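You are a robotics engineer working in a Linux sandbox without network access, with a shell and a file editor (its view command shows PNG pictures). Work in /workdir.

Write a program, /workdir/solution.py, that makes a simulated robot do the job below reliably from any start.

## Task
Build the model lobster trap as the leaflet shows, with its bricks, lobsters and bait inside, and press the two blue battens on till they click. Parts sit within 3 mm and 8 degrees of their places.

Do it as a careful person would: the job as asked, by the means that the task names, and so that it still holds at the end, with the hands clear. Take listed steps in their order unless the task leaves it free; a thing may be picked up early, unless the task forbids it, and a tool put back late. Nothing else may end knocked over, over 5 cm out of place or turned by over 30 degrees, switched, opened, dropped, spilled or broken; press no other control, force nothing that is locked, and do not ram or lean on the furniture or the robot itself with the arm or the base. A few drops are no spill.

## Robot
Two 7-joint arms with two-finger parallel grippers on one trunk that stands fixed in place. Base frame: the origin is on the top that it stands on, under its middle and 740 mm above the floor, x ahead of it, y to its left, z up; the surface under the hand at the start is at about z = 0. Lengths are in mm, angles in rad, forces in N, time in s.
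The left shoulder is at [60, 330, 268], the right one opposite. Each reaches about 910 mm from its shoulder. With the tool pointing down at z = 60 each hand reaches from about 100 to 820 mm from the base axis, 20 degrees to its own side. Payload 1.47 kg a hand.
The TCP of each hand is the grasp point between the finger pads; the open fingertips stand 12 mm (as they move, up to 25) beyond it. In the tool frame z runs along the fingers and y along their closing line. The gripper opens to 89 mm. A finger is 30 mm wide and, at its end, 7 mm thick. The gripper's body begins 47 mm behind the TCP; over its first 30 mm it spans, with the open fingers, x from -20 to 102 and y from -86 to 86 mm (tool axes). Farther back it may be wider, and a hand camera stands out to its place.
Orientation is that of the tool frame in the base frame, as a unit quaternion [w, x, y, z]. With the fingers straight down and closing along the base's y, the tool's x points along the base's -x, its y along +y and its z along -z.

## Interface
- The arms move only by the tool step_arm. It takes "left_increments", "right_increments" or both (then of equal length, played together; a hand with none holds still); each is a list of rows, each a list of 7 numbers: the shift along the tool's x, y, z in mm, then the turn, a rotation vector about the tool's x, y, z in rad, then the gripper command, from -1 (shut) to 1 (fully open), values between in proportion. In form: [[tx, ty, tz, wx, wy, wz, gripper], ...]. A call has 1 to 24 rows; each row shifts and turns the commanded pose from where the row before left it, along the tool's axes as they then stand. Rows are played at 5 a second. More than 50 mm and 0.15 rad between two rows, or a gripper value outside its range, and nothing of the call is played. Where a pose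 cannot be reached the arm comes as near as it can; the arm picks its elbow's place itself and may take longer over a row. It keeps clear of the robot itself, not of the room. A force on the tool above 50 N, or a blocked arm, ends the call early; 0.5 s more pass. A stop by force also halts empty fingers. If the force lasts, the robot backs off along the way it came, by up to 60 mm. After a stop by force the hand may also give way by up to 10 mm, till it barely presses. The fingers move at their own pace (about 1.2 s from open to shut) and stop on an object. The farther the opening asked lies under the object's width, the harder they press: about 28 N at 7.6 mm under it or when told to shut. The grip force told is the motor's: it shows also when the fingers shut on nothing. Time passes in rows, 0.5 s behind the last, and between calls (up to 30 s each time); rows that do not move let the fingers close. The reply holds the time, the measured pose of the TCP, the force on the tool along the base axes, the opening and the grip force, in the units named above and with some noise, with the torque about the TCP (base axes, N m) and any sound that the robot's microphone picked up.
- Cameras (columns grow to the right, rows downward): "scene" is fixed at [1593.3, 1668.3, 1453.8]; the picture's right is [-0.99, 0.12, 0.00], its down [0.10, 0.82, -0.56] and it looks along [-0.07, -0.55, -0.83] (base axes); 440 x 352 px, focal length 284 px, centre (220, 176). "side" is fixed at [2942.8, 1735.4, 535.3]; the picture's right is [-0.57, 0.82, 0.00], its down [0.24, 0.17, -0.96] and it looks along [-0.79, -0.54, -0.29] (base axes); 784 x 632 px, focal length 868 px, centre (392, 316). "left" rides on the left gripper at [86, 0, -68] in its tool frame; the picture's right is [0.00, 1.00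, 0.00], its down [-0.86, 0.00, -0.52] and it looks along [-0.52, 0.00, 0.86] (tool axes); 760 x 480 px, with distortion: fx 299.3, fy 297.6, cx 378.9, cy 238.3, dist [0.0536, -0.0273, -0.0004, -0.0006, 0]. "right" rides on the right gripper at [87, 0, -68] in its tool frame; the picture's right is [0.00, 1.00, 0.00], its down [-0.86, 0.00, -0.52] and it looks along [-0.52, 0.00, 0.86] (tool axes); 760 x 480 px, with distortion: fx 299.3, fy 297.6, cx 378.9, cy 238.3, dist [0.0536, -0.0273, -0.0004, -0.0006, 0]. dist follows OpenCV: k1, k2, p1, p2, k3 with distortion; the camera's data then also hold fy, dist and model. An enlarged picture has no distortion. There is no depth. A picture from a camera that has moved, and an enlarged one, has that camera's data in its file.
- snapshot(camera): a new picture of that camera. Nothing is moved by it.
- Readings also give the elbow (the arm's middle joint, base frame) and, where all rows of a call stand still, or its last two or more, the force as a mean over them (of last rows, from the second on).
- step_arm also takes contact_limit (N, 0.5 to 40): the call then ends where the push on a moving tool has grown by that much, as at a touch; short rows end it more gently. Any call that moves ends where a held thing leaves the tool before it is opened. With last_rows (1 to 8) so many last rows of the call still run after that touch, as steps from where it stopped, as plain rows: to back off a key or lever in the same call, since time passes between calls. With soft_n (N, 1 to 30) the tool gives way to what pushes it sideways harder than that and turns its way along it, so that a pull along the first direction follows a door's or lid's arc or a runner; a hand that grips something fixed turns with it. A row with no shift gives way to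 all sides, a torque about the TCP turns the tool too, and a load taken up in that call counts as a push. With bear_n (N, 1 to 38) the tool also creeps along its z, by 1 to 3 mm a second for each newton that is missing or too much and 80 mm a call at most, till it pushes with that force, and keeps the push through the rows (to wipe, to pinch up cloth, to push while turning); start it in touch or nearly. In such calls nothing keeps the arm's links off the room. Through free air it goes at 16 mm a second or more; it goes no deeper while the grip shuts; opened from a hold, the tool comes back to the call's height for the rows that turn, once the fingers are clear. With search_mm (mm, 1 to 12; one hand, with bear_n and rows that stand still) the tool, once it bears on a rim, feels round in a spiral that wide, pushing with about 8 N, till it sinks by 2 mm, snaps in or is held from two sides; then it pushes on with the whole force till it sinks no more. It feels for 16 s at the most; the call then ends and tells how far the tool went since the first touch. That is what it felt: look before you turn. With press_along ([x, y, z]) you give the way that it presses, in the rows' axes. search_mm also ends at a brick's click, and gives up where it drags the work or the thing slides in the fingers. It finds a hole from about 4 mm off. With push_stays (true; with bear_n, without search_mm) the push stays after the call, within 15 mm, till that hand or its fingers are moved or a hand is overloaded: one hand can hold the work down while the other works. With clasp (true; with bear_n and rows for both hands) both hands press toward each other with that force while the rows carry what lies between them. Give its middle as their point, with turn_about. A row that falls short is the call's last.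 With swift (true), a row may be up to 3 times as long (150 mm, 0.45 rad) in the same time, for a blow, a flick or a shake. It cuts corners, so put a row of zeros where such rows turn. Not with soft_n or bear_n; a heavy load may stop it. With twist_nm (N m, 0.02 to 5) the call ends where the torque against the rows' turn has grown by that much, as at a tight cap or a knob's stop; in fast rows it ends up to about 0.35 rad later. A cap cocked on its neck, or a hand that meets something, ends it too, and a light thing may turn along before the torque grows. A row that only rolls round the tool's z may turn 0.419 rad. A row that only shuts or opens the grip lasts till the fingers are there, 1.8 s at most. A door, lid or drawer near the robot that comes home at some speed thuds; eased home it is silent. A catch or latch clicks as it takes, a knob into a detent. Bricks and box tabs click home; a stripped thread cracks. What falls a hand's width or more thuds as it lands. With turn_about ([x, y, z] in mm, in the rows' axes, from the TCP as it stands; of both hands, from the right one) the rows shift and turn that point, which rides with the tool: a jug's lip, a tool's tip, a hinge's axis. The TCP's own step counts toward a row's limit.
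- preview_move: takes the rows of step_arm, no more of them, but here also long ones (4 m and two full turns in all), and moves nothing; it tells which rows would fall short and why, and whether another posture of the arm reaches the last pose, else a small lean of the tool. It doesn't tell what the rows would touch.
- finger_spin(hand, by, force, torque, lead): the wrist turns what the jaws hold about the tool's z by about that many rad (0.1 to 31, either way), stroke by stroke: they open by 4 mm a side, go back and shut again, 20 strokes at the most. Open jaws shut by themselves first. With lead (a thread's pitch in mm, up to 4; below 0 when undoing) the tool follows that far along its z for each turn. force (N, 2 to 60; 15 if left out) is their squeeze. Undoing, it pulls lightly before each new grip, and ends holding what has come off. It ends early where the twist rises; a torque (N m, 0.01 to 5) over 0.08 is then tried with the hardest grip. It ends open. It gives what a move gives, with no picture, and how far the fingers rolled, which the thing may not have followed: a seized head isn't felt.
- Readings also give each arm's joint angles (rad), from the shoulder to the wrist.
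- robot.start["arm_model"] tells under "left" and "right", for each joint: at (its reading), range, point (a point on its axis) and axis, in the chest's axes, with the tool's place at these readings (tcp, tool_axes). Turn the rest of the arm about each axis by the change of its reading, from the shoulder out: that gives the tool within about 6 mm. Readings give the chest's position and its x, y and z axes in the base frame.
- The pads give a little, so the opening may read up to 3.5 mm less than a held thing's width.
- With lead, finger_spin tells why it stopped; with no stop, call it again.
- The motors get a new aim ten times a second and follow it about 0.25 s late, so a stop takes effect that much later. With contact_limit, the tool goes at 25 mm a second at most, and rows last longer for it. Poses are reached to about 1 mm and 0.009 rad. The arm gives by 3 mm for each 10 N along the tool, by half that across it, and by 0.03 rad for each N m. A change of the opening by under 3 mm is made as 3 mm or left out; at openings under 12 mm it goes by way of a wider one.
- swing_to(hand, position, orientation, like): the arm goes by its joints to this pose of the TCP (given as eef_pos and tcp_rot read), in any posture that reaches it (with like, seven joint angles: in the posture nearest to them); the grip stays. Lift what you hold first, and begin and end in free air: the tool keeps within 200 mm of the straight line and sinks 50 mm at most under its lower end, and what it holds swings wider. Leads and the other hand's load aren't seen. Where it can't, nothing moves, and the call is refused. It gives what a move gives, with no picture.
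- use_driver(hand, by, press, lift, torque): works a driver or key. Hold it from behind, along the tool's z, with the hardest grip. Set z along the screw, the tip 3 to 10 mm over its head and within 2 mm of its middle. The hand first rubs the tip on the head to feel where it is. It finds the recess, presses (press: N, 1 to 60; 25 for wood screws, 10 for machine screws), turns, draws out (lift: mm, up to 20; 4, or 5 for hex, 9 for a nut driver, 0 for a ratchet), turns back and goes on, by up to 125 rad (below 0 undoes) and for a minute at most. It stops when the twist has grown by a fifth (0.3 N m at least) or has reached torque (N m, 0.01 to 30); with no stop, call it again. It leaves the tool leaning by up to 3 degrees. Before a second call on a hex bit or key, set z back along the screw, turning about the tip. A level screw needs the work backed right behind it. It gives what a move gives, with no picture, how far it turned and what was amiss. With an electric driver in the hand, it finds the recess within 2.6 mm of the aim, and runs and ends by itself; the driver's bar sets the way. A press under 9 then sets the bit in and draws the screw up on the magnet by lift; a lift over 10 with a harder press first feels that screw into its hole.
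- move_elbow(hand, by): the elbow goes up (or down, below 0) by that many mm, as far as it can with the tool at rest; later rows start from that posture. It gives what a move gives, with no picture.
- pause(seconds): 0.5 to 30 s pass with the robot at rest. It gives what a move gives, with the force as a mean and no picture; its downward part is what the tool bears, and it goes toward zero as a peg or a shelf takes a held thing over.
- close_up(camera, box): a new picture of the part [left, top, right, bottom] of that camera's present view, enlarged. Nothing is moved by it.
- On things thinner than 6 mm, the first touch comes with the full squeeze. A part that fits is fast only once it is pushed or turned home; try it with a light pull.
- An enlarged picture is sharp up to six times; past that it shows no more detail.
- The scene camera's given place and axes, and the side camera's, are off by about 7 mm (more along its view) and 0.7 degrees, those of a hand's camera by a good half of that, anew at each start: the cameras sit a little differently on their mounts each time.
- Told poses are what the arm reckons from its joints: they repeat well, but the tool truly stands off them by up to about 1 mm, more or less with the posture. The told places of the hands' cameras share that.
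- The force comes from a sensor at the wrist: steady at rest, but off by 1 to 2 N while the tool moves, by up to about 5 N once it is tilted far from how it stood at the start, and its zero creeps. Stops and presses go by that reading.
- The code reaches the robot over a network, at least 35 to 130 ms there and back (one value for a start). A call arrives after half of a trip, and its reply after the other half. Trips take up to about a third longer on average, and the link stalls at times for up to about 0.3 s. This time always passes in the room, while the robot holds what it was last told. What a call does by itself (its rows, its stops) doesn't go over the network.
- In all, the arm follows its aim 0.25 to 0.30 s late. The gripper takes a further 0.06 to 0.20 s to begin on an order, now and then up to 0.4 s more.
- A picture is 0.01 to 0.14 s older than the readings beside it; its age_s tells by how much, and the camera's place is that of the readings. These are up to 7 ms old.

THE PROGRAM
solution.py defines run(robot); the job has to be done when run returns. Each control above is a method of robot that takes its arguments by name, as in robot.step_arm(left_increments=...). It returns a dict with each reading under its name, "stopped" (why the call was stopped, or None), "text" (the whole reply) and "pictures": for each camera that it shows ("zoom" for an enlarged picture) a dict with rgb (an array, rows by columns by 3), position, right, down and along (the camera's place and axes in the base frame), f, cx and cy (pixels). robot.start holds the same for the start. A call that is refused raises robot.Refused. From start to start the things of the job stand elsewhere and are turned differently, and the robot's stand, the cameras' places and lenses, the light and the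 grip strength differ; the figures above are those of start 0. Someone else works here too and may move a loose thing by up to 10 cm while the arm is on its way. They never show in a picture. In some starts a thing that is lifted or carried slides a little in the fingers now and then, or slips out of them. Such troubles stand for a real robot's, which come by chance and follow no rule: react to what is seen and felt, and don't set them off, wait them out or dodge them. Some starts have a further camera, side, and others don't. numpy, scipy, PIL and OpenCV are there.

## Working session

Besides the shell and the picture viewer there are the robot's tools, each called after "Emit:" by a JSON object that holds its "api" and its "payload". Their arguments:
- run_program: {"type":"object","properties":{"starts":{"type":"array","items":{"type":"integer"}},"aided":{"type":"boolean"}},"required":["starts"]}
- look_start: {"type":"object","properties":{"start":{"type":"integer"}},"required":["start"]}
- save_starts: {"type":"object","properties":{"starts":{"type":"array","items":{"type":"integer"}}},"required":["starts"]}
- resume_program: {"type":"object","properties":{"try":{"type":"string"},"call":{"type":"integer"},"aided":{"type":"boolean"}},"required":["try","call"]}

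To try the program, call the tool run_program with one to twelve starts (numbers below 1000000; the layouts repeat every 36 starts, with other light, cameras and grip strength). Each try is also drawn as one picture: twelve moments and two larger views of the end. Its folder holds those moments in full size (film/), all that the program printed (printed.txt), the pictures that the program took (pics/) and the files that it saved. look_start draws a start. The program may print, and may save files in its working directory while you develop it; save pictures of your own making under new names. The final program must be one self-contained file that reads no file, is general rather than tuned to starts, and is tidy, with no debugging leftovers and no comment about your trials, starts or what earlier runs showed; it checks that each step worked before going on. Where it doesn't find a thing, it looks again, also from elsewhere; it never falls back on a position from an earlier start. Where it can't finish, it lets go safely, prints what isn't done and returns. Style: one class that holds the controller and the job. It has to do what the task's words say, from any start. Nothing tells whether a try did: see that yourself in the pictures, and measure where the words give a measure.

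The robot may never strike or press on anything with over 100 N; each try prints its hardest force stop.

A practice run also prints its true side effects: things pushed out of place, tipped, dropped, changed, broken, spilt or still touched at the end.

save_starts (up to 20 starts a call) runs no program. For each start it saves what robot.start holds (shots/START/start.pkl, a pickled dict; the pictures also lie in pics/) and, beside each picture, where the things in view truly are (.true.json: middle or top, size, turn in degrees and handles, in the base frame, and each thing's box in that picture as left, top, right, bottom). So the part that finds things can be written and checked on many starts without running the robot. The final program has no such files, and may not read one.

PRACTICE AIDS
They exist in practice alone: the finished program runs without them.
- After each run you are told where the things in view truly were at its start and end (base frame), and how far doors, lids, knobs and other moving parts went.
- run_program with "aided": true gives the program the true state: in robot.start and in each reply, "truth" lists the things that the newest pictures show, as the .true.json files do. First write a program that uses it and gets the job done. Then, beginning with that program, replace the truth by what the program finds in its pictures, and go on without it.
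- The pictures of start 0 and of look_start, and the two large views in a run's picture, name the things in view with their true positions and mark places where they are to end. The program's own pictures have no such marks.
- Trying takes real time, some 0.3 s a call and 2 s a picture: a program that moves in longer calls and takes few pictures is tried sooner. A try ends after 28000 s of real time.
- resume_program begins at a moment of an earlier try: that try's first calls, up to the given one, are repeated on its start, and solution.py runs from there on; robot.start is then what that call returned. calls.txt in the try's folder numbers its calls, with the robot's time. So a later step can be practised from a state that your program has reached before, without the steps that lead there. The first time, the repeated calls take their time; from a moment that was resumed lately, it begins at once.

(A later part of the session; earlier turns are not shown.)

```bash
cd /workdir; cat src/b_parts.py src/c_arm.py
```

```text
# ---------------------------------------------------------------- the kit (each part's origin lies where it is seated)

SIDES = (-1, 1)
PEGS = (-54, -18, 18, 54)
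TRAY_TOP = 18


def floor_shape():
    solids = [box((-129, 129), span(35.5 * n, 31), (0, 5)) for n in range(-2, 3)]
    solids += [box(span(x, 24), (-y, y), (5, 20)) for x, y in ((-115, 90), (0, 72), (115, 90))]
    for x, y, outer, inner, top in ((-57.4, 53, (67.3, 35.6), (57.6, 25.4), 11), (56, 36, (39.8, 22), (27, 9.3), 15)):
        for middle in (-y, y):
            for s in SIDES:
                solids += [box(span(x, outer[0]), (middle + s * inner[1] / 2, middle + s * outer[1] / 2), (5, top)),
                           box((x + s * inner[0] / 2, x + s * outer[0] / 2), span(middle, outer[1]), (5, top))]
    holes = [(x, s * y) for s in SIDES for x, y in ((-115, 80), (-115, 58), (0, 58), (115, 58), (115, 80))]
    return shape(solids + [lathe(-57.5, 0, [(2, 5), (2, 44), (1, 46)], 8)], [ring(x, y, 20, 3.8) for x, y in holes])


def posts(apart, thickness, height):
    return [part for x in (-apart, apart) for part in (box(span(x, 14), span(0, thickness), (0, height)),
                                                       lathe(x, 0, [(2.2, -12), (3.5, -9.5), (3.5, 0)], 12))]


def frame_shape(rails, pegs, rings):
    return shape(posts(58, 16, 68) + [box((-68, 68), (-8, 8), (68, 82))] + [box((-51, 51), (-2, 2), z) for z in rails]
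                 + [lathe(x, 0, [(2.5, 82), (2.5, 96), (1.5, 98)], 12) for x in pegs], rings)


def strip_shape(length, width, height, holes, radius, colours):
    rings = [ring(x, 0, z, radius, facing, 0.7) for x in holes for z, facing in ((height, 1), (0, -1))]
    return shape([box(span(0, length), span(0, width), (0, height))], rings, colours)


def lobster_shape():
    solids = [blob((3.1, 0, 7.8), (17, 10.6, 6.9)), blob((-16.3, 0, 6.1), (6.3, 9.4, 6.4)),
              blob((-22.3, 0, 5.3), (6.3, 8.8, 5.5)), blob((-28.3, 0, 4.5), (6.3, 8.2, 4.7)),
              blob((-35.3, 0, 2.4), (5.6, 11.2, 2.6)), box((-12, 12), (-3.9, 3.9), (-9, 2))]
    for s in SIDES:
        solids += [blob((17, s * 11.4, 3.8), (8, 2.6, 2.8), s * 0.75), blob((30.4, s * 15.8, 4.8), (11, 6, 4.6), s * -0.22)]
    return shape(solids, colours=("lobster", "brick"))


def buoy_shape():
    profiles = ([(2, -10), (3, -8), (3, 0)], [(7, 0), (7, 12.3)], [(3, 69.5), (3, 80)],
                [(11.8, 12.3), (15, 18), (15, 42), (12.3, 54.5), (4.5, 69.5)])
    return shape([lathe(0, 0, profile) for profile in profiles], colours=("buoy", "paper", "wood"))


def leaflet_shape():
    sheet = solid([(x - back, y, z) for x, z in ((0, 0), (-152, 270)) for y in (-210, 210) for back in (0, 3)], 6)
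    return shape([sheet, box((-193, 0), (-210, 210), (0, 2), 6)], colours=("paper",))


def half_turns(form, axes):
    """The moves that map a shape onto itself: none, and half turns about axes through its middle."""
    return [pose()] + [pose(form.middle) @ pose(axes=turn(axis * np.pi)) @ pose(-form.middle) for axis in axes]


def lying(form, turns, supports=(0, TRAY_TOP)):
    """The poses of a shape that is turned so and lies on the table or a tray."""
    return [pose(Z * (z - (form.corners @ turn(vector)[2]).min()), turn(vector)) for vector in turns for z in supports]


def grip(axis, width, face, slides, target=None):
    """A way to pinch a part: the closing axis, the width there, the box that the pinched faces span, the shifts of
    the fingers that may be tried, and the point that they are best centred on."""
    ticks = [np.linspace(low, high, int((high - low) / 1.5) + 1) for low, high in face]
    points = np.stack(np.meshgrid(*ticks), -1).reshape(-1, 3)
    return Record(axis=axis, width=width, points=points, slides=slides, target=points.mean(0) if target is None else target)


def kind(name, form, seats=(), flips=(), usual=(), fallen=(), grips=(), entry=0.0, round_=False):
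    """A sort of thing: its seats in the trap, the axes of its like turns, how it usually lies and how it may lie after
    a fall, its grips, and the height over its seat at which it starts to engage."""
    return Record(name=name, shape=form, seats=list(seats), flips=half_turns(form, flips), usual=list(usual),
                  fallen=list(fallen), grips=grips, entry=entry, round=round_)


def make_kinds():
    level, side, end, over = Z * 0, X * np.pi / 2, Y * np.pi / 2, X * np.pi
    slotted, across, middle = [pose(Z * TRAY_TOP)], np.pi / 2, (0, 0)
    near, far = (0, -5, 5, -10, 10), (0, -8, 8, -16, 16, -28, 28, -42, 42)
    tray = shape([box((-164.5, 164.5), (-134.5, 134.5), (0, TRAY_TOP), 5)], colours=("tray",))
    bead = shape([lathe(0, 0, [(6, 0), (8.7, 3), (12, 8), (12, 20), (8.7, 25), (6, 28)])],
                 [ring(0, 0, 28, 2.8, 1, 0.7), ring(0, 0, 0, 2.8, -1, 0.7)], ("bead", "brick"))
    brick = shape([box((-28, 28), (-12, 12), (0, 18))], colours=("brick", "lobster"))
    panel = shape(posts(115, 11, 80) + [box((-108, 108), (-2.5, 2.5), (z, z + 16)) for z in (4, 34, 64)])
    end_frame, net_frame = frame_shape([(6, 22), (37, 53)], PEGS, []), frame_shape([(0, 4)], [], [ring(0, 0, 82, 3.3)])
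    lath = strip_shape(256, 18, 8, (-115, 115), 3.05, WOOD)
    batten = strip_shape(136, 16, 10, PEGS, 2.8, ("batten",))
    lobster, buoy = lobster_shape(), buoy_shape()
    bar = [grip(Y, 16, ((-64, 64), middle, (68, 82)), far)]
    return {sort.name: sort for sort in (
        kind("floor", floor_shape(), usual=[pose()]),
        kind("leaflet", leaflet_shape(), usual=[pose()]),
        kind("tray", tray, flips=[Z], usual=[pose()]),
        kind("bead", bead, [pose((-57.5, 0, 5))], [X], lying(bead, [level]), lying(bead, [end]),
             [grip(Y, 24, ((-3, 3), middle, (8, 20)), near)], 41, True),
        kind("lobster", lobster, [pose((56, s * 36, 15)) for s in SIDES], [], slotted,
             lying(lobster, [X * 0.45, X * -0.45, over, side, -side]),
             [grip(Y, 21, ((-18, 6), middle, (3, 12)), (0, -2, 2), np.array([-8, 0, 7.5]))], 9),
        kind("brick", brick, [pose((-57.4, s * 53, 5)) for s in SIDES], [X, Y, Z], lying(brick, [level, side]),
             lying(brick, [end]),
             [grip(Y, 24, ((-28, 28), middle, (0, 18)), far[:7]), grip(X, 56, (middle, (-12, 12), (0, 18)), near),
              grip(Z, 18, ((-28, 28), (-12, 12), (9, 9)), far[:7])], 6),
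        kind("side panel", panel, [pose((0, s * 80, 20)) for s in SIDES], [Z], slotted, lying(panel, [side]),
             [grip(Y, 5, ((-64, 64), middle, (64, 80)), far)], 12),
        kind("end frame", end_frame, [pose((s * 115, 0, 20), yaw=across) for s in SIDES], [Z], slotted,
             lying(end_frame, [side]), bar, 12),
        kind("net frame", net_frame, [pose((0, 0, 20), yaw=across)], [Z], slotted, lying(net_frame, [side]), bar, 12),
        kind("lath", lath, [pose((0, y, 102)) for y in PEGS], [X, Y, Z], [pose(Z * 26)], lying(lath, [level, side]),
             [grip(Y, 18, ((-64, 64), middle, (0, 8)), far), grip(Z, 8, ((-64, 64), (-9, 9), (4, 4)), far)], 16),
        kind("buoy", buoy, [pose((0, 0, 102))], [], slotted + lying(buoy, [end]), [],
             [grip(Y, 30, ((-3, 3), middle, (18, 42)), near)], 10, True),
        kind("batten", batten, [pose((s * 115, 0, 110), yaw=across) for s in SIDES], [X, Y, Z], lying(batten, [level]),
             lying(batten, [side]),
             [grip(Y, 16, ((-64, 64), middle, (0, 10)), far), grip(Z, 10, ((-64, 64), (-8, 8), (5, 5)), far)], 8))}


KINDS = make_kinds()
STEPS = (("bead", "lobster", "brick"), ("side panel",), ("end frame", "net frame"), ("lath",), ("buoy",), ("batten",))


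# ---------------------------------------------------------------- the gripper (tool axes) and the arm

OPEN = 88.8
CAMERA = pose((86.5, 0, -68), turn(Y * -0.544) @ turn(Z * np.pi / 2))


def tip_depth(gap):
    """How far the fingertips stand beyond the TCP."""
    return np.sqrt(55 ** 2 - (gap / 2 - 9) ** 2) - 30


@lru_cache(maxsize=64)
def finger_solids(gap, opened):
    """The two fingers, with the room they sweep between two openings."""
    inner, outer, low, high = gap / 2, opened / 2, tip_depth(gap), tip_depth(opened)
    solids = []
    for side in (-1, 1):
        outline = [(x, side * y, z) for y in (inner, outer + 7.5)
                   for x, z in ((-16, high - 45), (16, high - 45), (-16, low - 2.5), (16, low - 2.5), (-13.5, low),
                                (13.5, low))]
        solids += [solid(outline), box((-9, 9), (side * (inner + 7), side * (outer + 14.5)), (high - 45, low - 7.5))]
    return solids


@lru_cache(maxsize=64)
def body_solids(gap):
    half, tip = gap / 2, tip_depth(gap)
    knuckle = min(half + 47, 86)
    solids = [solid([(a * x, b * y, z) for a in (-1, 1) for b in (-1, 1) for x, y, z in ((23, 50, -44), (39, 47, -150))]),
              box((-56, -28), (-20, 20), (-120, -78)), lathe(0, 0, [(42, -185), (42, -150)], 10)]
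    for side in (-1, 1):
        solids.append(solid([(x, side * y, z) for x in (-7, 7) for y, z in (
            (half + 14, tip - 38), (knuckle, tip - 64), (knuckle, tip - 82), (45, -90), (half + 8, tip - 50))]))
        solids.append(solid([(x, side * y, z) for x in (-15, 15) for y, z in (
            (half + 2, tip - 44), (half + 19, tip - 39), (half + 22, tip - 52), (32, -58), (9, -50))]))
    return solids


CAMERA_SOLIDS = [solid(apply(CAMERA, box((-14, 14), (-13, 13), (-26, 0)).corners) - X * 7),
                 solid([(x, y, z + dz) for x, z in ((78, -88), (33, -120)) for y in (-6, 6) for dz in (-6, 6)])]
CAMERA_SHAPE = shape(CAMERA_SOLIDS)


@lru_cache(maxsize=64)
def hand_shape(gap):
    return shape(finger_solids(gap, gap) + body_solids(gap))


@lru_cache(maxsize=64)
def hand_points(gap, opened):
    """Points on the fingers, and points on the rest of the hand."""
    return surface(finger_solids(gap, opened), 3.0), surface(body_solids(opened) + CAMERA_SOLIDS, 9.0)


def arm_of(model, chest):
    """An arm's joints in the base frame, at the readings of its model."""
    return Record(at=np.array(model["at"]), range=np.array(model["range"]), points=apply(chest, model["point"]),
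                  axes=unit(np.array(model["axis"]) @ chest[:3, :3].T),
                  tool=chest @ pose(model["tcp"], upright(np.transpose(model["tool_axes"]))))


def arm_state(arm, joints):
    """Tool poses, points on the joints and their axes, for rows of joint angles."""
    moved = np.tile(np.eye(4), (len(joints), 1, 1))
    steps = Rotation.from_rotvec(((joints - arm.at)[..., None] * arm.axes).reshape(-1, 3)).as_matrix()
    steps = steps.reshape(-1, 7, 3, 3)
    points, axes = np.zeros((2, len(joints), 7, 3))
    for k in range(7):
        points[:, k] = moved[:, :3, :3] @ arm.points[k] + moved[:, :3, 3]
        axes[:, k] = moved[:, :3, :3] @ arm.axes[k]
        moved[:, :3, :3] = moved[:, :3, :3] @ steps[:, k]
        moved[:, :3, 3] = points[:, k] - moved[:, :3, :3] @ arm.points[k]
    return moved @ arm.tool, points, axes


def leeway(arm, joints):
    """How far (rad) rows of joint angles are from the stops and from a stretched elbow."""
    return np.min([(joints - arm.range[:, 0]).min(-1), (arm.range[:, 1] - joints).min(-1), joints[..., 3] - 0.5], axis=0)


def postures(arm, targets):
    """Joint angles with the elbow on top for tool poses, and their leeway (below 0 where out of reach)."""
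    offset = targets[:, :3, 3] - 150 * targets[:, :3, 2] - arm.points[1]
    joints = np.tile([0, 0.2, 0, 1.7, 0, 1.3, 0], (len(targets), 1))
    joints[:, 0] = np.arctan2(offset[:, 1], offset[:, 0]) * arm.axes[0, 2]
    free = [0, 1, 3, 4, 5]
    for _ in range(16):
        tools, points, axes = arm_state(arm, joints)
        along = tools[:, None, :3, 2]
        miss = np.c_[(targets - tools)[:, :3, 3] / 300, (targets - tools)[:, :3, 2]]
        slope = np.concatenate([np.cross(axes, tools[:, None, :3, 3] - points) / 300, np.cross(axes, along)], 2)[:, free]
        step = np.linalg.solve(slope @ slope.transpose(0, 2, 1) + 2e-3 * np.eye(5), slope @ miss[..., None])[..., 0]
        joints[:, free] += step / np.maximum(1, np.abs(step).max(1, keepdims=True) / 0.35)
    tools, _, axes = arm_state(arm, joints)
    joints[:, 6] = np.arctan2((np.cross(tools[:, :3, 0], targets[:, :3, 0]) * axes[:, 6]).sum(1),
                              (tools[:, :3, 0] * targets[:, :3, 0]).sum(1))
    return joints, np.where(np.abs(miss).max(1) < 0.005, leeway(arm, joints), -1)


def follow(arm, joints, path):
    """The joint angles along a path when the joints move as little as they can; None if the arm can't follow."""
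    result = []
    for target in path:
        for _ in range(3):
            (tool,), (points,), (axes,) = arm_state(arm, joints[None])
            miss = np.r_[(target - tool)[:3, 3] / 300, turn_vector(target[:3, :3] @ tool[:3, :3].T)]
            slope = np.c_[np.cross(axes, tool[:3, 3] - points) / 300, axes]
            joints = joints + slope @ np.linalg.solve(slope.T @ slope + 2e-4 * np.eye(6), miss)
        if np.abs(miss).max() > 0.01:
            return None
        result.append(joints)
    return np.array(result)


HAND_BALLS = np.array([(0, 0, -165, 55), (0, 0, -105, 62), (0, 45, -62, 45), (0, -45, -62, 45), (87, 0, -80, 26),
                       (55, 0, -105, 20), (0, 28, -10, 38), (0, -28, -10, 38)], float)


def link_balls(arm, joints):
    """Balls (x, y, z, radius) that cover the links from the shoulder to the wrist, for rows of joint angles."""
    _, points, axes = arm_state(arm, joints)
    lengthwise = axes[:, 4] * ((points[:, 3] - points[:, 4]) * axes[:, 4]).sum(1, keepdims=True)
    chain = [points[:, 1], points[:, 2], points[:, 3], points[:, 4] + 0.8 * lengthwise, points[:, 4], points[:, 6]]
    return np.stack([np.c_[a + (b - a) * (n + 1) / count, np.full(len(a), radius)]
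                     for a, b, count, radius in zip(chain, chain[1:], (5, 1, 2, 5, 2), (72, 72, 65, 62, 58))
                     for n in range(count)], 1)


def ball_gap(first, second):
    """The least distance between each row of balls and one set of balls."""
    apart = np.linalg.norm(first[..., None, :3] - second[:, :3], axis=-1)
    return (apart - first[..., None, 3] - second[:, 3]).min((-1, -2))


def glide(start, end, step, winding=0):
    """Poses from start to end in even rows; winding adds whole turns to the roll about the tool's z."""
    axis = np.cross(start[:3, 2], end[:3, 2])
    tilt = unit(axis) * np.arctan2(np.linalg.norm(axis), start[:3, 2] @ end[:3, 2])
    rest = (turn(tilt) @ start[:3, :3]).T @ end[:3, :3]
    roll = np.arctan2(rest[1, 0], rest[0, 0]) + 2 * np.pi * winding
    way = end[:3, 3] - start[:3, 3]
    count = int(np.ceil(max(np.linalg.norm(way) / step, np.hypot(np.linalg.norm(tilt), roll) / 0.14, 1)))
    return [pose(start[:3, 3] + way * t, turn(tilt * t) @ start[:3, :3] @ turn(Z * roll * t))
            for t in np.arange(1, count + 1) / count]


def looking(point, distance, heading, elevation, raised=0.0):
    """The tool pose whose camera sees a point from that way, by the angle raised above the picture's middle."""
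    def ray(slope):
        return np.array([np.cos(heading) * np.cos(slope), np.sin(heading) * np.cos(slope), -np.sin(slope)])

    along, right = ray(elevation + raised), np.array([-np.sin(heading), np.cos(heading), 0])
    return pose(point - distance * ray(elevation), np.c_[right, np.cross(along, right), along]) @ invert(CAMERA)
```

```bash
cd /workdir; cat src/d_sight.py src/e_plan.py
```

```text
# ---------------------------------------------------------------- pictures

# log(red / green), log(blue / green) and their spreads
COLOURS = {"wood": (0.22, -0.40, 0.12, 0.17), "shaded wood": (0.35, -0.95, 0.1, 0.3), "brick": (0.65, -0.33, 0.13, 0.15),
           "lobster": (1.05, -0.3, 0.28, 0.3), "bead": (0.6, -0.88, 0.11, 0.3), "buoy": (0.11, -1.3, 0.1, 0.45),
           "batten": (-0.6, 0.45, 0.22, 0.2), "tray": (-0.26, -0.16, 0.12, 0.12), "table": (-0.18, 0.16, 0.12, 0.12),
           "paper": (0.0, -0.07, 0.07, 0.11)}


def view_of(picture, blockers):
    """An undistorted picture with its camera; blockers are bodies (shape, pose, growth) that may stand in the way."""
    told = pose(picture["position"], upright(np.transpose([picture[axis] for axis in ("right", "down", "along")])))
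    smooth = cv2.GaussianBlur(picture["rgb"].astype(np.float32), (0, 0), 0.9)
    return Record(smooth=smooth, told=told, pose=told, f=picture["f"], blockers=blockers, maps={},
                  centre=np.array([picture["cx"], picture["cy"]]) - 0.5)


def edge_field(smooth):
    """The strength of edges times the cosine and the sine of twice their normal's direction."""
    root = np.sqrt(smooth + 20)
    gx, gy = (cv2.Sobel(root, cv2.CV_32F, *order, scale=0.125) for order in ((1, 0), (0, 1)))
    cosine, sine = (gx * gx - gy * gy) @ np.ones(3, np.float32), (gx * gy) @ np.full(3, 2, np.float32)
    return cv2.merge([cosine, sine]) / (np.hypot(cosine, sine) + 0.12)[..., None]


def edge_map(view, level):
    """The view's edge field, blurred and shrunk by two to the power of level."""
    if level not in view.maps:
        view.maps[level] = cv2.pyrDown(edge_map(view, level - 1)) if level else edge_field(view.smooth)
    return view.maps[level]


def colour_map(view, colours):
    """How likely each pixel is to have one of the colours."""
    if "wood" not in view.maps:
        red, green, blue = np.log(cv2.split(view.smooth + 6))
        likely = np.array([np.exp(-0.5 * np.minimum(((red - green - a) / da) ** 2 + ((blue - green - b) / db) ** 2, 60))
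                           for a, b, da, db in COLOURS.values()])
        view.maps.update(zip(COLOURS, (255 * likely / (likely.sum(0) + 0.003)).astype(np.uint8)))
    if colours not in view.maps:
        view.maps[colours] = sum(view.maps[name] for name in colours) / np.float32(255)
    return view.maps[colours]


def sample(image, pixels):
    return cv2.remap(image, np.asarray(pixels, np.float32), None, cv2.INTER_LINEAR, borderMode=cv2.BORDER_REPLICATE)


def project(view, points):
    """Pixels and depths of points in the base frame."""
    local = (points - view.pose[:3, 3]) @ view.pose[:3, :3]
    depth = np.maximum(local[..., 2], 1.0)
    return local[..., :2] / depth[..., None] * view.f + view.centre, depth


def in_picture(view, points):
    pixels, depth = project(view, points)
    return ((pixels > 5) & (pixels < np.array(view.smooth.shape[1::-1]) - 6)).all(-1) & (depth > 20)


def hidden(eye, points, bodies):
    """Which points lie behind or inside one of the bodies, given as (shape, pose, growth)."""
    def passing(start, rays, middle, reach):
        nearest = np.clip(rays @ (middle - start) / (rays * rays).sum(1), 0, 1)
        return ((start - middle + rays * nearest[:, None]) ** 2).sum(1) < reach ** 2

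    result = np.zeros(len(points), bool)
    for form, where, growth in bodies:
        start, rays = apply(invert(where), eye), (points - eye) @ where[:3, :3]
        index = np.flatnonzero(~result & passing(start, rays, form.middle, form.radius + 2 * abs(growth)))
        for part in form.solids if len(index) else ():
            height = part.planes[:, :3] @ start + part.planes[:, 3] - growth
            slope = part.planes[:, :3] @ rays[index].T
            cut = -height[:, None] / np.where(np.abs(slope) < 1e-9, 1e-9, slope)
            enter, leave = np.where(slope <= -1e-9, cut, 0).max(0), np.where(slope <= -1e-9, 1, cut).min(0)
            result[index] |= np.maximum(enter, 0) < np.minimum(leave, 1)
    return result


def facing_edges(form, eye):
    """The edge points of a shape that would show from a place in its own frame."""
    towards = eye - form.edges[:, :3]
    first, second = ((towards * form.edges[:, k:k + 3]).sum(1) > 0 for k in (6, 9))
    return np.flatnonzero(np.where(form.edges[:, 12] > 0, first | second, first ^ second))


def mouths(edges):
    """Edge points, with the rims of holes raised to their faces."""
    return edges[:, :3] + edges[:, 6:9] * edges[:, 13:]


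def visible_edges(view, form, where, others, most):
    """Indices of the edge points that the view shows, up to about the number given."""
    eye = view.pose[:3, 3]
    index = facing_edges(form, apply(invert(where), eye))
    index = thinned(index[in_picture(view, apply(where, form.edges[index, :3]))], 2 * most)
    bodies = [(form, where, -0.25)] + others + view.blockers
    return index[~hidden(eye, apply(where, mouths(form.edges[index])), bodies)]


def visible_inner(view, form, where, others):
    """The points inside a shape at which the view should show its colour."""
    points = apply(where, form.inner)
    return form.inner[in_picture(view, points) & ~hidden(view.pose[:3, 3], points, others + view.blockers)]


def pixel_slopes(view, where, local):
    """The pixels of a body's points, their depths, and how the pixels move with a twist of the body."""
    pixels, depth = project(view, apply(where, local))
    lens = np.concatenate([np.tile(np.eye(2) * view.f, (len(local), 1, 1)), (view.centre - pixels)[..., None]], 2)
    by_shift = lens / depth[:, None, None] @ view.pose[:3, :3].T @ where[:3, :3]
    return pixels, depth, np.concatenate([by_shift, np.cross(local[:, None], by_shift)], 2)


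def edge_normals(slopes, edges):
    return unit((slopes[..., :3] @ edges[:, 3:6, None])[:, ::-1, 0]) * (-1, 1)


def doubled(normals):
    return np.c_[normals[:, 0] ** 2 - normals[:, 1] ** 2, 2 * normals[:, 0] * normals[:, 1]].astype(np.float32)


# ---------------------------------------------------------------- fitting shapes to pictures

def evened(slopes):
    """Weights that favour the few edge points which alone pin down some way of moving."""
    lever = (slopes @ np.linalg.inv(slopes.T @ slopes + np.diag([3.0] * 3 + [3e3] * 3)) * slopes).sum(1)
    return 0.5 + 0.5 * lever / max(lever.mean(), 1e-9)


def pose_scores(form, where, twists, views, others, blur):
    """How well edges and colour agree with the views for each twist of a pose; blur is in mm."""
    edge, tint, edge_count, tint_count = 0, 0, 30, 10
    twists = twists.astype(np.float32)
    for view in views:
        edges = form.edges[visible_edges(view, form, where, others, 700 // (len(views) + 1))]
        if len(edges):
            pixels, depth, slopes = pixel_slopes(view, where, edges[:, :3])
            normals = edge_normals(slopes, edges)
            weights = evened((normals[:, None] @ slopes)[:, 0] * depth[:, None] / view.f)
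            level = int(np.clip(np.rint(np.log2(blur * view.f / np.median(depth))), 0, 5))
            moved = (twists @ slopes.reshape(-1, 6).T.astype(np.float32) + pixels.ravel()) / 2 ** level
            field = sample(edge_map(view, level), moved.reshape(len(twists), -1, 2))
            edge = edge + field.reshape(len(twists), -1) @ (doubled(normals) * weights[:, None]).ravel()
            edge_count += len(edges)
        inner = thinned(visible_inner(view, form, where, others), 60)
        if len(inner):
            pixels, _, slopes = pixel_slopes(view, where, inner)
            moved = (twists @ slopes.reshape(-1, 6).T + pixels.ravel()).reshape(len(twists), -1, 2)
            tint = tint + sample(colour_map(view, form.colours), moved).sum(1)
            tint_count += len(inner)
    return np.zeros(len(twists)) + edge / edge_count + 0.4 * tint / tint_count


def search_pose(form, start, views, others, sigma):
    """The best pose found by ever narrower random draws; sigma maps normal draws to twists of the start."""
    rng = np.random.default_rng(0)
    extent = np.linalg.norm(sigma[:3]) + 0.5 * form.radius * np.linalg.norm(sigma[3:])
    rounds = int(np.clip(np.log(max(extent, 0.1) / 0.5) / np.log(1.7), 1, 8))
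    where, parents, offset = start, np.zeros((1, 6)), np.zeros(6)
    for stage in range(rounds):
        scale = 1.3 / 1.7 ** stage
        count = 900 if stage == 0 else 400
        draws = np.vstack([parents, parents[np.arange(count) % len(parents)] + scale * rng.normal(size=(count, 6))])
        scores = pose_scores(form, where, (draws - offset) @ sigma.T, views, others, 0.1 * extent * scale)
        parents = draws[np.argsort(0.003 * (draws ** 2).sum(1) - scores)[:max(3, 14 - 3 * stage)]]
        where, offset = twisted(where, sigma @ (parents[0] - offset)), parents[0]
    return where


def nearest_edges(view, colours, pixels, normals, spread):
    """For each edge point, the offset in pixels to the likeliest edge in the picture, and that edge's merit."""
    reach = int(np.clip(2.5 * np.median(spread), 3, 40))
    steps = np.arange(-reach - 2, reach + 3)
    across = pixels[:, None] + normals[:, None] * steps[None, :, None]
    along = normals[:, None, ::-1] * (-1, 1)
    colour = sum(sample(view.smooth, across + along * k) for k in (-1.5, 0, 1.5)) / 3
    change = np.linalg.norm(colour[:, 2:] - colour[:, :-2], axis=2)
    strength = change / (2 * np.sqrt(colour.mean((1, 2))[:, None] + 20))
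    left, middle, right = strength[:, :-2], strength[:, 1:-1], strength[:, 2:]
    tint = sample(colour_map(view, colours), across)
    merit = np.where((middle >= left) & (middle > right) & (middle > 0.25), middle / (middle + 0.8), 0)
    merit = merit * (0.15 + 0.85 * np.maximum(tint[:, :-4], tint[:, 4:]))
    offset = steps[2:-2] + 0.5 * (right - left) / np.maximum(2 * middle - left - right, 1e-6)
    best = (merit * np.exp(-0.5 * np.minimum((offset / spread[:, None]) ** 2, 50))).argmax(1)
    rows = np.arange(len(best))
    return np.where(merit[rows, best] > 0, offset[rows, best], 0), merit[rows, best]


def edge_equations(view, form, where, index, spread_mm):
    """Misses (mm) of a shape's edges in a view, their weights, and their slopes for a twist of the shape."""
    edges = form.edges[index]
    pixels, depth, slopes = pixel_slopes(view, where, edges[:, :3])
    normals, scale = edge_normals(slopes, edges), view.f / depth
    spread = np.maximum(spread_mm * scale, 0.8)
    offset, merit = nearest_edges(view, form.colours, pixels, normals, spread)
    weight = merit / (1 + (offset / spread) ** 2) ** 2 / (0.3 ** 2 + (0.6 / scale) ** 2)
    return Record(miss=offset / scale, weight=weight, slope=(normals[:, None] @ slopes)[:, 0] / scale[:, None],
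                  found=np.minimum(merit / 0.4, 1) * (np.abs(offset) < np.maximum(0.6 * scale, 1.1)))


def fit_pose(form, start, views, others, sigma):
    """Moves a shape onto its edges in the views, from a start whose doubt is sigma (as in search_pose).

    Gives the pose, the share of visible edges found, their number, the share of its colour, and the weight of
    the evidence for twists of the pose.
    """
    where, evidence, found = search_pose(form, start, views, others, sigma), np.zeros((6, 6)), np.zeros(0)
    trust = np.linalg.inv(sigma @ sigma.T + np.diag([1e-6] * 3 + [1e-10] * 3))
    for stage, spread in enumerate((1.0, 0.8, 0.6, 0.5, 0.4, 0.35)):
        if stage % 3 == 0:
            indices = [visible_edges(view, form, where, others, 1600 // (len(views) + 1)) for view in views]
        sets = [edge_equations(view, form, where, index, spread) for view, index in zip(views, indices) if len(index)]
        if sets:
            evidence = sum((e.slope.T * e.weight) @ e.slope for e in sets) / 6
            pull = trust @ twist_between(where, start) + sum((e.slope.T * e.weight) @ e.miss for e in sets) / 6
            where = twisted(where, np.linalg.solve(trust + evidence, pull))
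            found = np.concatenate([e.found * evened(e.slope) for e in sets])
    inner = [(view, apply(where, visible_inner(view, form, where, others))) for view in views]
    tint = [value for view, points in inner if len(points)
            for value in sample(colour_map(view, form.colours), project(view, points)[0][None])[0]]
    return Record(pose=where, share=found.sum() / (len(found) + 5), count=len(found),
                  tint=np.mean(tint) if tint else 0.0, evidence=evidence)


def doubt(where, shift, rise, spin, tilt, about=None):
    """The sigma of a pose that is unsure sideways, in height, about the vertical and in tilt, round a point of it."""
    back = where[:3, :3].T
    sigma = np.zeros((6, 6))
    sigma[:3, :3], sigma[3:, 3:] = back * (shift, shift, rise), back * (tilt, tilt, spin)
    if about is not None:
        sigma[:3, 3:] = np.cross(about, sigma[3:, 3:].T).T
    return sigma


# ---------------------------------------------------------------- finding shapes on the table

CELL = 2.5


def free_pixels(view):
    """1 where no blocker stands before the camera."""
    if "free" not in view.maps:
        height, width = view.smooth.shape[:2]
        pixels = np.dstack(np.meshgrid(np.arange(4, width, 8), np.arange(4, height, 8)))
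        rays = np.c_[(pixels.reshape(-1, 2) - view.centre) / view.f, np.ones(pixels.size // 2)]
        free = ~hidden(view.pose[:3, 3], apply(view.pose, 300 * rays), view.blockers).reshape(pixels.shape[:2])
        view.maps["free"] = cv2.resize(cv2.erode(free.astype(np.float32), None), (width, height))
    return view.maps["free"]


def plan_view(views, area, z, colours):
    """Edge field and colour share of the level plane at z as the views agree on it; columns run along x."""
    (x0, x1), (y0, y1) = area
    size = int((x1 - x0) / CELL), int((y1 - y0) / CELL)
    total, weights = 0, 0.3
    for view in views:
        lens = np.array([[view.f, 0, view.centre[0]], [0, view.f, view.centre[1]], [0, 0, 1]])
        plane = lens @ invert(view.pose)[:3] @ np.array([[CELL, 0, x0], [0, CELL, y0], [0, 0, z], [0, 0, 1]])
        step = view.f * CELL / max(view.pose[2, 3] - z, 50)
        stack = cv2.merge([view.smooth, colour_map(view, colours)])
        stack, free = (cv2.warpPerspective(image, plane, size, flags=cv2.INTER_LINEAR | cv2.WARP_INVERSE_MAP)
                       for image in (cv2.blur(stack, (int(step) | 1,) * 2), free_pixels(view)))
        ahead = plane[2, 0] * np.arange(size[0]) + plane[2, 1] * np.arange(size[1])[:, None] + plane[2, 2] > 50
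        weight = cv2.erode(free * ahead, None)[..., None]
        total = total + weight * np.dstack([edge_field(np.ascontiguousarray(stack[..., :3])), stack[..., 3] - 0.5])
        weights = weights + weight
    return (total / weights).astype(np.float32)


def top_view(form, rest):
    """What shows of a resting shape from above: level edges (place, normal), and points of its top."""
    eye = apply(rest, form.middle) + Z * 1e5
    edges = form.edges[facing_edges(form, apply(invert(rest), eye))]
    edges = edges[~hidden(eye, apply(rest, mouths(edges)), [(form, rest, -0.25)])]
    tangents = edges[:, 3:6] @ rest[:3, :3].T
    level = np.abs(tangents[:, 2]) < 0.7
    ground = relief([(form, shifted(rest, Z * 100))], eye, form.radius, CELL, 0)
    top = np.c_[ground.corner + CELL * np.argwhere(ground.heights > 0), ground.heights[ground.heights > 0] - 100]
    return apply(rest, edges[level, :3]), unit(np.cross(Z, tangents[level])), top


def sightings(form, rest, period, views, area, most, blur=0.6):
    """Likely poses of a shape that lies as in rest, shifted and turned on the table, the best first."""
    points, normals, top = top_view(form, rest)
    plan = cv2.GaussianBlur(plan_view(views, area, np.median(points[:, 2]), form.hue), (0, 0), blur)
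    middle = apply(rest, form.middle) * (1, 1, 0)
    reach = np.linalg.norm((points - middle)[:, :2], axis=1).max()
    half = int(reach / CELL) + 3
    plan = cv2.copyMakeBorder(plan, half, half, half, half, cv2.BORDER_CONSTANT)
    found = []
    for yaw in np.linspace(0, period, int(period * reach / (7 * blur)) + 1, endpoint=False):
        spin = pose(yaw=yaw) @ pose(-middle)
        template = np.zeros((2 * half + 1, 2 * half + 1, 3), np.float32)
        for places, channels, values in ((points, slice(0, 2), doubled(normals @ spin[:3, :3].T)), (top, 2, 0.7)):
            columns, rows = np.rint(apply(spin, places)[:, :2] / CELL).astype(int).T + half
            np.add.at(template[..., channels], (rows, columns), values / len(places))
        score = cv2.matchTemplate(plan, template, cv2.TM_CCORR)
        rows, columns = np.nonzero((score == cv2.dilate(score, np.ones((7, 7)))) & (score > 0.1))
        for k in np.argsort(-score[rows, columns])[:most]:
            place = (area[0][0] + CELL * columns[k], area[1][0] + CELL * rows[k], 0)
            found.append((score[rows[k], columns[k]], pose(place) @ spin @ rest))
    return sorted(found, key=lambda item: -item[0])


def pose_gap(sort, first, second):
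    """How far (mm) a part's corners lie apart in two poses, in its nearest like turn."""
    corners = sort.shape.corners * (0, 0, 1) if sort.round else sort.shape.corners
    return min(np.linalg.norm(apply(first @ flip, corners) - apply(second, corners), axis=1).max() for flip in sort.flips)


def overlap(form, where, bodies):
    """Whether a shape runs well into one of the bodies."""
    points = apply(where, np.vstack([form.inner, thinned(form.edges[:, :3], 300)]))
    for body, place, *_ in bodies:
        if np.linalg.norm(apply(place, body.middle) - apply(where, form.middle)) < body.radius + form.radius:
            depth = depth_in(body.solids, apply(invert(place), points))
            if (depth > 1.5).mean() > 0.02 or (depth > -2).mean() > 0.6:
                return True
    return False


def standing_doubt(sort, where, shift, loose):
    """The sigma of a thing on the table; a loose one may also lean."""
    spin = 0 if sort.round and abs(where[2, 2]) > 0.9 else min(1.3 * shift / sort.shape.radius, 0.2)
    rise, tilt = (4, min(7 / sort.shape.radius, 0.25)) if loose else (0.3, 0.004)
    return doubt(where, shift, rise, spin, tilt, sort.shape.middle)


def grade(fit):
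    return fit.share + 0.4 * fit.tint


def settle(sort, fit, views, others):
    """A freely fitted part, refitted as lying in one of its resting ways where the views allow that."""
    middle, options = apply(fit.pose, sort.shape.middle), []
    for rest in sort.usual + sort.fallen:
        for flip in sort.flips:
            axes = (fit.pose @ flip)[:3, :3]
            if sort.round and abs(rest[2, 2]) < 0.5:
                axes = axes @ turn(Z * (np.arctan2(axes[2, 1], axes[2, 0]) - np.arctan2(rest[2, 1], rest[2, 0])))
            up = axes @ rest[2, :3]
            height = apply(rest, sort.shape.middle)[2]
            if up[2] > 0.97 and abs(height - middle[2]) < 4:
                axes = turn(unit(np.cross(up, Z)) * np.arccos(min(up[2], 1))) @ axes
                options.append((up[2], pose(np.r_[middle[:2], height] - axes @ sort.shape.middle, axes)))
    if options:
        start = max(options, key=lambda option: option[0])[1]
        flat = fit_pose(sort.shape, start, views, others, standing_doubt(sort, start, 1.5, False))
        if grade(flat) > grade(fit) - 0.04:
            return flat
    return fit


def locate(sort, count, rests, views, area, others, blur=0.6):
    """The best fits of up to count things of a sort that run into none of the other bodies."""
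    form, starts = sort.shape, []
    for rest in rests:
        upright_ = abs(rest[2, 2]) > 0.9
        mirrored = any(np.allclose((rest @ flip @ invert(rest))[:3, :3], turn(Z * np.pi), atol=0.01) for flip in sort.flips)
        period = 0 if sort.round and upright_ else np.pi if mirrored else 2 * np.pi
        picked = []
        for score, where in sightings(form, rest, period, views, area, 3 * count + 6, blur)[:300]:
            if all(pose_gap(sort, where, earlier) > 8 + 0.1 * form.radius for _, earlier in picked):
                if not overlap(form, where, others):
                    picked.append((score, where))
                    if len(picked) == 2 * count + 2:
                        break
        starts += picked
    loose, fits = form.radius < 75 and form.colours != WOOD, []
    for _, where in sorted(starts, key=lambda start: -start[0])[:3 * count + 3]:
        fit = fit_pose(form, where, views, others, standing_doubt(sort, where, 4 * blur, loose))
        fits.append(settle(sort, fit, views, others) if loose else fit)
    chosen = []
    for fit in sorted(fits, key=grade, reverse=True):
        if not overlap(form, fit.pose, others + [(form, earlier.pose) for earlier in chosen]):
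            chosen.append(fit)
    return chosen


def mount_errors(sights, floor):
    """The twists by which the two cameras sit off their told places, and the floor's pose.

    Sights are (hand, told camera pose, the floor's fit in that picture).
    """
    hands = sorted({hand for hand, _, _ in sights})
    weights = []
    for _, told, fit in sights:
        step = invert(fit.pose) @ told
        carry = np.block([[step[:3, :3], np.cross(step[:3, 3], step[:3, :3].T).T], [np.zeros((3, 3)), step[:3, :3]]])
        arm = carry * np.repeat([0.4, 0.0008], 3)
        weights.append(np.linalg.cholesky(np.linalg.inv(np.linalg.inv(fit.evidence + np.eye(6) * 1e-4) + arm @ arm.T)).T)

    def misses(values):
        mounts, place = dict(zip(hands, values[3:].reshape(-1, 6))), twisted(floor, np.r_[values[:2], 0, 0, 0, values[2]])
        rows = [weight @ twist_between(fit.pose, told @ invert(twisted(told, mounts[hand])) @ place)
                for (hand, told, fit), weight in zip(sights, weights)]
        return np.concatenate(rows + [mount / np.repeat([4, 0.008], 3) / 2 for mount in mounts.values()])

    scales = np.r_[1, 1, 0.005, np.tile(np.repeat([1, 0.002], 3), len(hands))]
    values = least_squares(misses, np.zeros(len(scales)), x_scale=scales, loss="soft_l1").x
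    return dict(zip(hands, values[3:].reshape(-1, 6))), twisted(floor, np.r_[values[:2], 0, 0, 0, values[2]])


# ---------------------------------------------------------------- choosing how to hold a part

STEEPEST = np.radians(54)


def slack_opening(width):
    """The least opening that lets a part go."""
    return max(width + 5, 13)


@lru_cache(maxsize=None)
def holds_of(name):
    """The ways to hold a kind of part, in groups of one orientation: tool axes, TCP places and costs (part's frame)."""
    groups = []
    for way in KINDS[name].grips:
        tip, start = tip_depth(way.width), Y if way.axis[2] else Z
        for angle in np.arange(24) * np.pi / 12:
            for sign in SIDES:
                along = turn(way.axis * angle) @ start
                axes = np.c_[np.cross(sign * way.axis, along), sign * way.axis, along]
                x, _, z = ((way.points - way.target) @ axes).T
                slide, depth = (a.ravel() for a in np.meshgrid(way.slides, np.arange(-4, 20.0)))
                under = (np.abs(x - slide[:, None]) < 15) & (z < depth[:, None] - 0.4) & (z > depth[:, None] - 40)
                cover = under.sum(1) / min(len(x), 150)
                good = (cover > 0.3) & (depth < z[np.abs(x) < 20].max() + 4.5)
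                cost = 1.2 * (1 - np.minimum(under.sum(1) / under[good].sum(1).max(initial=1), 1)) + np.abs(slide) / 30
                places = way.target + np.c_[slide, 0 * slide, depth - tip] @ axes.T
                if good.any():
                    groups.append(Record(width=way.width, axes=axes, places=places[good],
                                         costs=(cost + way.width / 100 - 0.004 * depth)[good]))
    return groups


def like_poses(sort, where):
    """The poses in which a part would look the same."""
    poses = [where @ flip for flip in sort.flips]
    if not sort.round:
        return poses
    count = 12 if abs(where[2, 2]) > 0.9 else 2
    return [p @ pose(yaw=np.arctan2(p[2, 1], p[2, 0]) + 2 * np.pi * k / count) for p in poses for k in range(count)]


def lowest(points, cell):
    """Of the points over each cell of the ground, the lowest."""
    points = points[np.argsort(points[:, 2])]
    return points[np.unique(np.floor(points[:, :2] / cell) @ (1, 1000), return_index=True)[1]]


def grounds_at(bodies, point):
    """Height maps round a point for fingers in a tight spot, for fingers with room, and for the rest of the hand."""
    return [relief(bodies, point, half, step, growth) for half, step, growth in ((120, 1, 1.2), (120, 1, 4.5), (300, 3, 7))]


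def hand_room(grounds, width, axes, places):
    """For a hand at these places: whether it is free, and whether there is room to open wider."""
    fingers, rest = (lowest(points @ axes.T, cell) + places[:, None]
                     for points, cell in zip(hand_points(width, slack_opening(width)), (2.0, 6.0)))
    free = (headroom(grounds[0], fingers) > 1.4) & (headroom(grounds[2], rest) > 7)
    return free, headroom(grounds[1], fingers) > 1.4


def reach_costs(arm, tools):
    """The cost of having an arm at these tool poses and a little above them."""
    raised = tools.copy()
    raised[:, 2, 3] = np.maximum(tools[:, 2, 3] + 60, 200)
    room = postures(arm, np.concatenate([tools, raised]))[1].reshape(2, -1).min(0)
    across = np.maximum(0, -tools[:, 1, 3] * np.sign(arm.points[0, 1])) / 300
    return np.where(room > 0.12, 2 * np.maximum(0, 0.5 - room) + across, np.inf)


def hold_costs(sort, groups, wheres, grounds, arms):
    """For each hand and group of holds: each hold's cost at the best of the poses, and which pose that is."""
    tried = []
    for g, group in enumerate(groups):
        for w, where in enumerate(wheres):
            axes = where[:3, :3] @ group.axes
            tilt = np.arccos(np.clip(-axes[2, 2], -1, 1))
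            if tilt < STEEPEST:
                places = apply(where, group.places)
                free, roomy = hand_room(grounds, group.width, axes, places)
                if free.any():
                    costs = np.where(free, np.where(roomy, 0, 0.3) + 1.2 * tilt, np.inf)
                    tried.append((g, w, costs, pose(places[np.argmin(costs + group.costs)], axes)))
    result = {hand: {} for hand in arms}
    for hand, arm in arms.items() if tried else ():
        for (g, w, costs, _), extra in zip(tried, reach_costs(arm, np.array([t[3] for t in tried]))):
            best, which = result[hand].get(g, (np.inf, 0))
            result[hand][g] = np.minimum(best, costs + extra), np.where(costs + extra < best, w, which)
    return result


def clear_of_part(sort, hold, width):
    """Whether the hand touches a part nowhere but between its pads."""
    points = apply(invert(hold), thinned(sort.shape.edges[:, :3], 600))
    opened = slack_opening(width)
    return (depth_in(body_solids(width) + CAMERA_SOLIDS, points).max() < -4
            and depth_in(finger_solids(width, opened), points).max() < 0.5)


def transfers(sort, source, goals, bodies, arms):
    """Ways to take a part from its pose to one of the goals (which lie at one place) in one grip, the best first."""
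    starts, ends = like_poses(sort, source), [like for goal in goals for like in like_poses(sort, goal)]
    groups = [group for group in holds_of(sort.name)
              if all(min(p[2, :3] @ group.axes[:, 2] for p in poses) < -np.cos(STEEPEST) for poses in (starts, ends))]
    grounds = [grounds_at(bodies, apply(poses[0], sort.shape.middle)) for poses in (starts, ends)]
    takes, gives = (hold_costs(sort, groups, poses, ground, arms) for poses, ground in zip((starts, ends), grounds))
    ranked = []
    for hand in arms:
        for g in takes[hand].keys() & gives[hand].keys():
            costs = groups[g].costs + takes[hand][g][0] + gives[hand][g][0]
            ranked += [(costs[k], hand, g, k) for k in np.argsort(costs)[:4] if np.isfinite(costs[k])]
    for cost, hand, g, k in sorted(ranked):
        group, start = groups[g], starts[takes[hand][g][1][k]]
        hold = pose(group.places[k], group.axes)
        if clear_of_part(sort, hold, group.width):
            tool = start @ hold
            roomy = hand_room(grounds[0], group.width, tool[:3, :3], tool[None, :3, 3])[1][0]
            yield Record(cost=cost, hand=hand, hold=hold, width=group.width, start=start, goal=ends[gives[hand][g][1][k]],
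                         opening=max(group.width + (10 if roomy else 5), 13))
```

```bash
cd /workdir; cat solution.py | sed -n '/^class/,$p'; cat t_plan.py t_survey.py dev.py sub.py; ls runs
```

```text
class TrapBuilder:
    def __init__(self, robot):
        self.robot = robot
        self.readings = dict(robot.start)
        chest = pose(self.readings["chest position"], upright(np.transpose(self.readings["chest axes"])))
        self.arm = {hand: arm_of(self.readings["arm_model"][hand], chest) for hand in HANDS}
        self.aim = {hand: self.tool(hand) for hand in HANDS}
        self.opening = dict.fromkeys(HANDS, OPEN)
        self.things = [Record(shape=UNSEEN, pose=pose())]

    def call(self, control, **arguments):
        reply = getattr(self.robot, control)(**arguments)
        self.readings.update(reply)
        return reply

    def tool(self, hand):
        w, x, y, z = self.readings[hand + "_tcp_rot"]
        return pose(self.readings[hand + "_eef_pos"], Rotation.from_quat([x, y, z, w]).as_matrix())

    def joints(self, hand):
        return np.array(self.readings[hand + "_joint angles"], float)

    def play(self, hand, path, **options):
        grip = 2 * self.opening[hand] / OPEN - 1
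        rows = [[*map(float, twist_between(a, b)), grip] for a, b in zip([self.aim[hand]] + path, path)]
        for first in range(0, len(rows), 24):
            if self.call("step_arm", **{hand + "_increments": rows[first:first + 24]}, **options)["stopped"]:
                self.aim[hand] = self.tool(hand)
                return False
        self.aim[hand] = path[-1]
        return True

    def swing(self, hand, target):
        joints, room = postures(self.arm[hand], target[None])
        x, y, z, w = Rotation.from_matrix(target[:3, :3]).as_quat().tolist()
        try:
            reply = self.call("swing_to", hand=hand, position=target[:3, 3].tolist(), orientation=[w, x, y, z], like=joints[0].tolist())
        except self.robot.Refused as e:
            print('refused', e)
            return False
        self.aim[hand] = self.tool(hand) if reply["stopped"] else target
        return not reply["stopped"]

import pickle
def run(robot):
    b=TrapBuilder(robot); out=[]
    def rep(h):
        print(h,b.readings['time_s'],b.joints(h),np.round(twist_between(b.aim[h],b.tool(h)),3),b.readings['stopped'])
    def pic(h):
        r=b.call('close_up',camera=h,box=[0,0,760,480]); p=r['pictures']['zoom']
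        n='v%d'%len(out); cv2.imwrite(n+'.png',p['rgb'][:,:,::-1]); d={k:v for k,v in p.items() if k!='rgb'}
        d.update(hand=h,tool=b.tool(h),tools={k:(b.tool(k),b.readings[k+'_finger_gap'],b.joints(k)) for k in HANDS},truth=r.get('truth'))
        pickle.dump(d,open(n+'.pkl','wb')); out.append(n)
    V={h:[looking(np.array([500,s*270,0.]),520,np.radians(-s*a),np.radians(70),0.1) for a in(35,120,210,300)] for h,s in HANDS.items()}
    for h in HANDS:
        rep(h)
        if b.aim[h][2,3]<380: b.play(h,glide(b.aim[h],shifted(b.aim[h],Z*(380-b.aim[h][2,3])),40)); rep(h)
    for h in sorted(HANDS,key=lambda h:-HANDS[h]*b.aim[h][1,3]):
        b.swing(h,V[h][0]); rep(h)
    for h in HANDS:
        pic(h)
        for T in V[h][1:]:
            b.play(h,glide(b.aim[h],T,45)); rep(h); pic(h)
        b.play(h,glide(b.aim[h],pose((380,HANDS[h]*500,400),DOWN,HANDS[h]*np.radians(-200)),45)); rep(h)
    r=b.call('snapshot',camera='scene'); pickle.dump(r.get('truth'),open('truth.pkl','wb'))
from t_survey import *
exec(open('src/e_plan.py').read())
s=int(sys.argv[1]); st=pickle.load(open('shots/%d/start.pkl'%s,'rb')); chest=pose(st['chest position'],np.transpose(st['chest axes']))
arms={h:arm_of(st['arm_model'][h],chest) for h in('left','right')}
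things=[]
for t in truth(s):
    K=KINDS[t['name']]; W=pose(axes=turn((Y if K.round else X)*np.radians(t['tilt'])),yaw=np.radians(t['yaw']+(90 if 'frame' in t['name'] else 0))); things.append(Record(sort=K,pose=shifted(W,t['centre']-apply(W,K.shape.middle)),done=False))
    if t['name']=='floor': F=things[-1].pose
    if t['name']=='net frame': N=things[-1].pose
things.append(Record(sort=KINDS['tray'],pose=N@pose((60,45,-18)),done=True))
for y in(100,140): things.append(Record(sort=KINDS['batten'],pose=N@pose((0,y,0)),done=False))
for step in STEPS:
  for n in step:
    for seat in KINDS[n].seats:
        t=[t for t in things if t.sort.name==n and not t.done][0]; t0=time.time()
        p=next(transfers(t.sort,t.pose,[F@seat],[(o.sort.shape,o.pose) for o in things if o is not t],arms),None)
        if p: 
            tip=apply(p.hold,Z*tip_depth(p.width)); print(n,p.hand,'%.2f'%p.cost,'w',p.width,p.opening,'tip',tip,'z',(p.start@p.hold)[:3,2],(p.goal@p.hold)[:3,2],'%.1fs'%(time.time()-t0))
        else: print(n,None)
        t.pose=F@seat; t.done=True
from dev import *
import time,glob
AREA=((60,920),(-720,760))
NAMES={'trap floor':'floor','top lath':'lath','ballast brick':'brick','toy lobster':'lobster','bait bead':'bead','model buoy':'buoy'}
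def truth(s):
    seen={}
    for f in glob.glob(f'shots/{s}/pics/*.true.json'):
        for t in json.load(open(f))['things']: seen[(t['name'],tuple(t['centre']))]=t
    return [dict(t,name=NAMES.get(t['name'],t['name'])) for t in seen.values()]
def survey(s,run='009',verbose=True):
    V=[load('runs/%s_start%d/v%d'%(run,s,i)) for i in range(8)]; T=truth(s); t0=time.time()
    K=KINDS['floor']; fits=locate(K,1,K.usual,V,AREA,[],1.6); F=fits[0].pose
    sights=[]
    for v in V:
        f=fit_pose(K.shape,F,[v],[],doubt(F,6,.1,.012,.001))
        f=fit_pose(K.shape,f.pose,[v],[],doubt(F,1.5,2,.004,.006))
        if f.count>200 and f.share>.4: sights.append((v.hand,v.told,f))
    M,F=mount_errors(sights,F)
    for v in V: v.pose=twisted(v.told,M[v.hand])
    f=fit_pose(K.shape,F,V,[],doubt(F,.5,.1,.002,.001))
    line='%d floor %.2f->%.2f n%d'%(s,fits[0].share,f.share,len(sights)); known=[(K.shape,F,0)]; items=[]
    def rep(name,f):
        c=apply(f.pose,KINDS[name].shape.middle); tt=[t for t in T if t['name']==name]
        d=min([np.linalg.norm(c-t['centre']) for t in tt],default=-1)
        return ' %.2f/%.2f%s%s'%(f.share,f.tint,'' if d<0 else '(%.1f)'%d,'' if d<3 else '!!')
    line+=rep('floor',f)
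    for name,count in(('leaflet',1),('side panel',2),('end frame',2),('net frame',1),('lath',4),('buoy',1),('lobster',2),('bead',1),('brick',2),('batten',2),('tray',2)):
        K=KINDS[name]; t1=time.time(); fs=locate(K,count,K.usual,V,AREA,known if name!='tray' else known,2 if name in('leaflet','tray') else .6)
        line+=' | %s'%name[:5]+''.join(rep(name,f) for f in fs[:count])+(' [%.2f/%.2f]'%(fs[count].share,fs[count].tint) if len(fs)>count else '')+(' %.1fs'%(time.time()-t1) if verbose else '')
        known+=[(K.shape,f.pose,0) for f in fs[:count]]
    print(line,'%.0fs'%(time.time()-t0),flush=True)
    return V,known,M
if __name__=='__main__':
    for s in map(int,sys.argv[1:]):
        V,known,M=survey(s,verbose=len(sys.argv)<3)
    print(M)
    ims=[draw(V[i],[k[:2] for k in known]) for i in(0,3,4,7)]
    cv2.imwrite('v/a.png',np.vstack([np.hstack(ims[:2]),np.hstack(ims[2:])]))
import sys,pickle,json; 
exec(''.join(open('/workdir/src/'+f).read() for f in('a_geom.py','b_parts.py','c_arm.py','d_sight.py')))
np.set_printoptions(precision=2,suppress=True,linewidth=170)
def mkview(rgb,d):
    R=np.array([d['right'],d['down'],d['along']],float).T; u,_,vt=np.linalg.svd(R); R=u@vt
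    if 'dist' in d:
        K=np.array([[d['f'],0,d['cx']],[0,d['fy'],d['cy']],[0,0,1]]); K2=K.copy(); K2[1,1]=d['f']
        K[:2,2]-=.5;K2[:2,2]-=.5
        rgb=cv2.undistort(rgb,K,np.array(d['dist'],float),None,K2)
    v=view_of(dict(d,rgb=rgb),[]); v.d=d; v.rgb=rgb; v.hand=d.get('hand')
    if 'gap' in d: v.blockers=[(hand_shape(round(d['gap'])),pose(*d['tool']),1.5)]
    elif 'tools' in d: v.blockers=[(hand_shape(round(d['tools'][v.hand][1])),d['tool'],1.5)]
    return v
def load(name):
    return mkview(cv2.imread(name+'.png')[:,:,::-1].copy(),pickle.load(open(name+'.pkl','rb')))
def draw(view,items,others=(),col=(0,255,0),k=1):
    im=cv2.resize(view.rgb[:,:,::-1],None,fx=k,fy=k,interpolation=cv2.INTER_CUBIC).copy()
    for form,where in items:
        idx=visible_edges(view,form,where,list(others)+[(f,w,-.25) for f,w in items if w is not where],5000)
        for p in project(view,apply(where,form.edges[idx,:3]))[0]:
            cv2.circle(im,tuple(int(round(((c+.5)*k-.5)*16)) for c in p),10,col,-1,cv2.LINE_AA,4)
    return im
def sub(f,*pairs):
    f=f if '/' in f else '/workdir/src/'+f
    s=open(f).read()
    for a,b in pairs:
        assert s.count(a)==1,(f,s.count(a),a); s=s.replace(a,b)
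    open(f,'w').write(s)
def cut(f,a,b,new):
    "replace from a up to (not including) b"
    f=f if '/' in f else '/workdir/src/'+f
    s=open(f).read(); assert s.count(a)==1,(f,s.count(a),a); i=s.index(a); j=s.index(b,i+len(a)) if b else len(s)
    open(f,'w').write(s[:i]+new+s[j:])
003_start0
004_start3
005_start0
006_start0
007_start0
007_start4
008_start0
009_start0
009_start1
009_start10
009_start11
009_start2
009_start3
009_start4
009_start5
009_start6
009_start7
009_start8
009_start9
```

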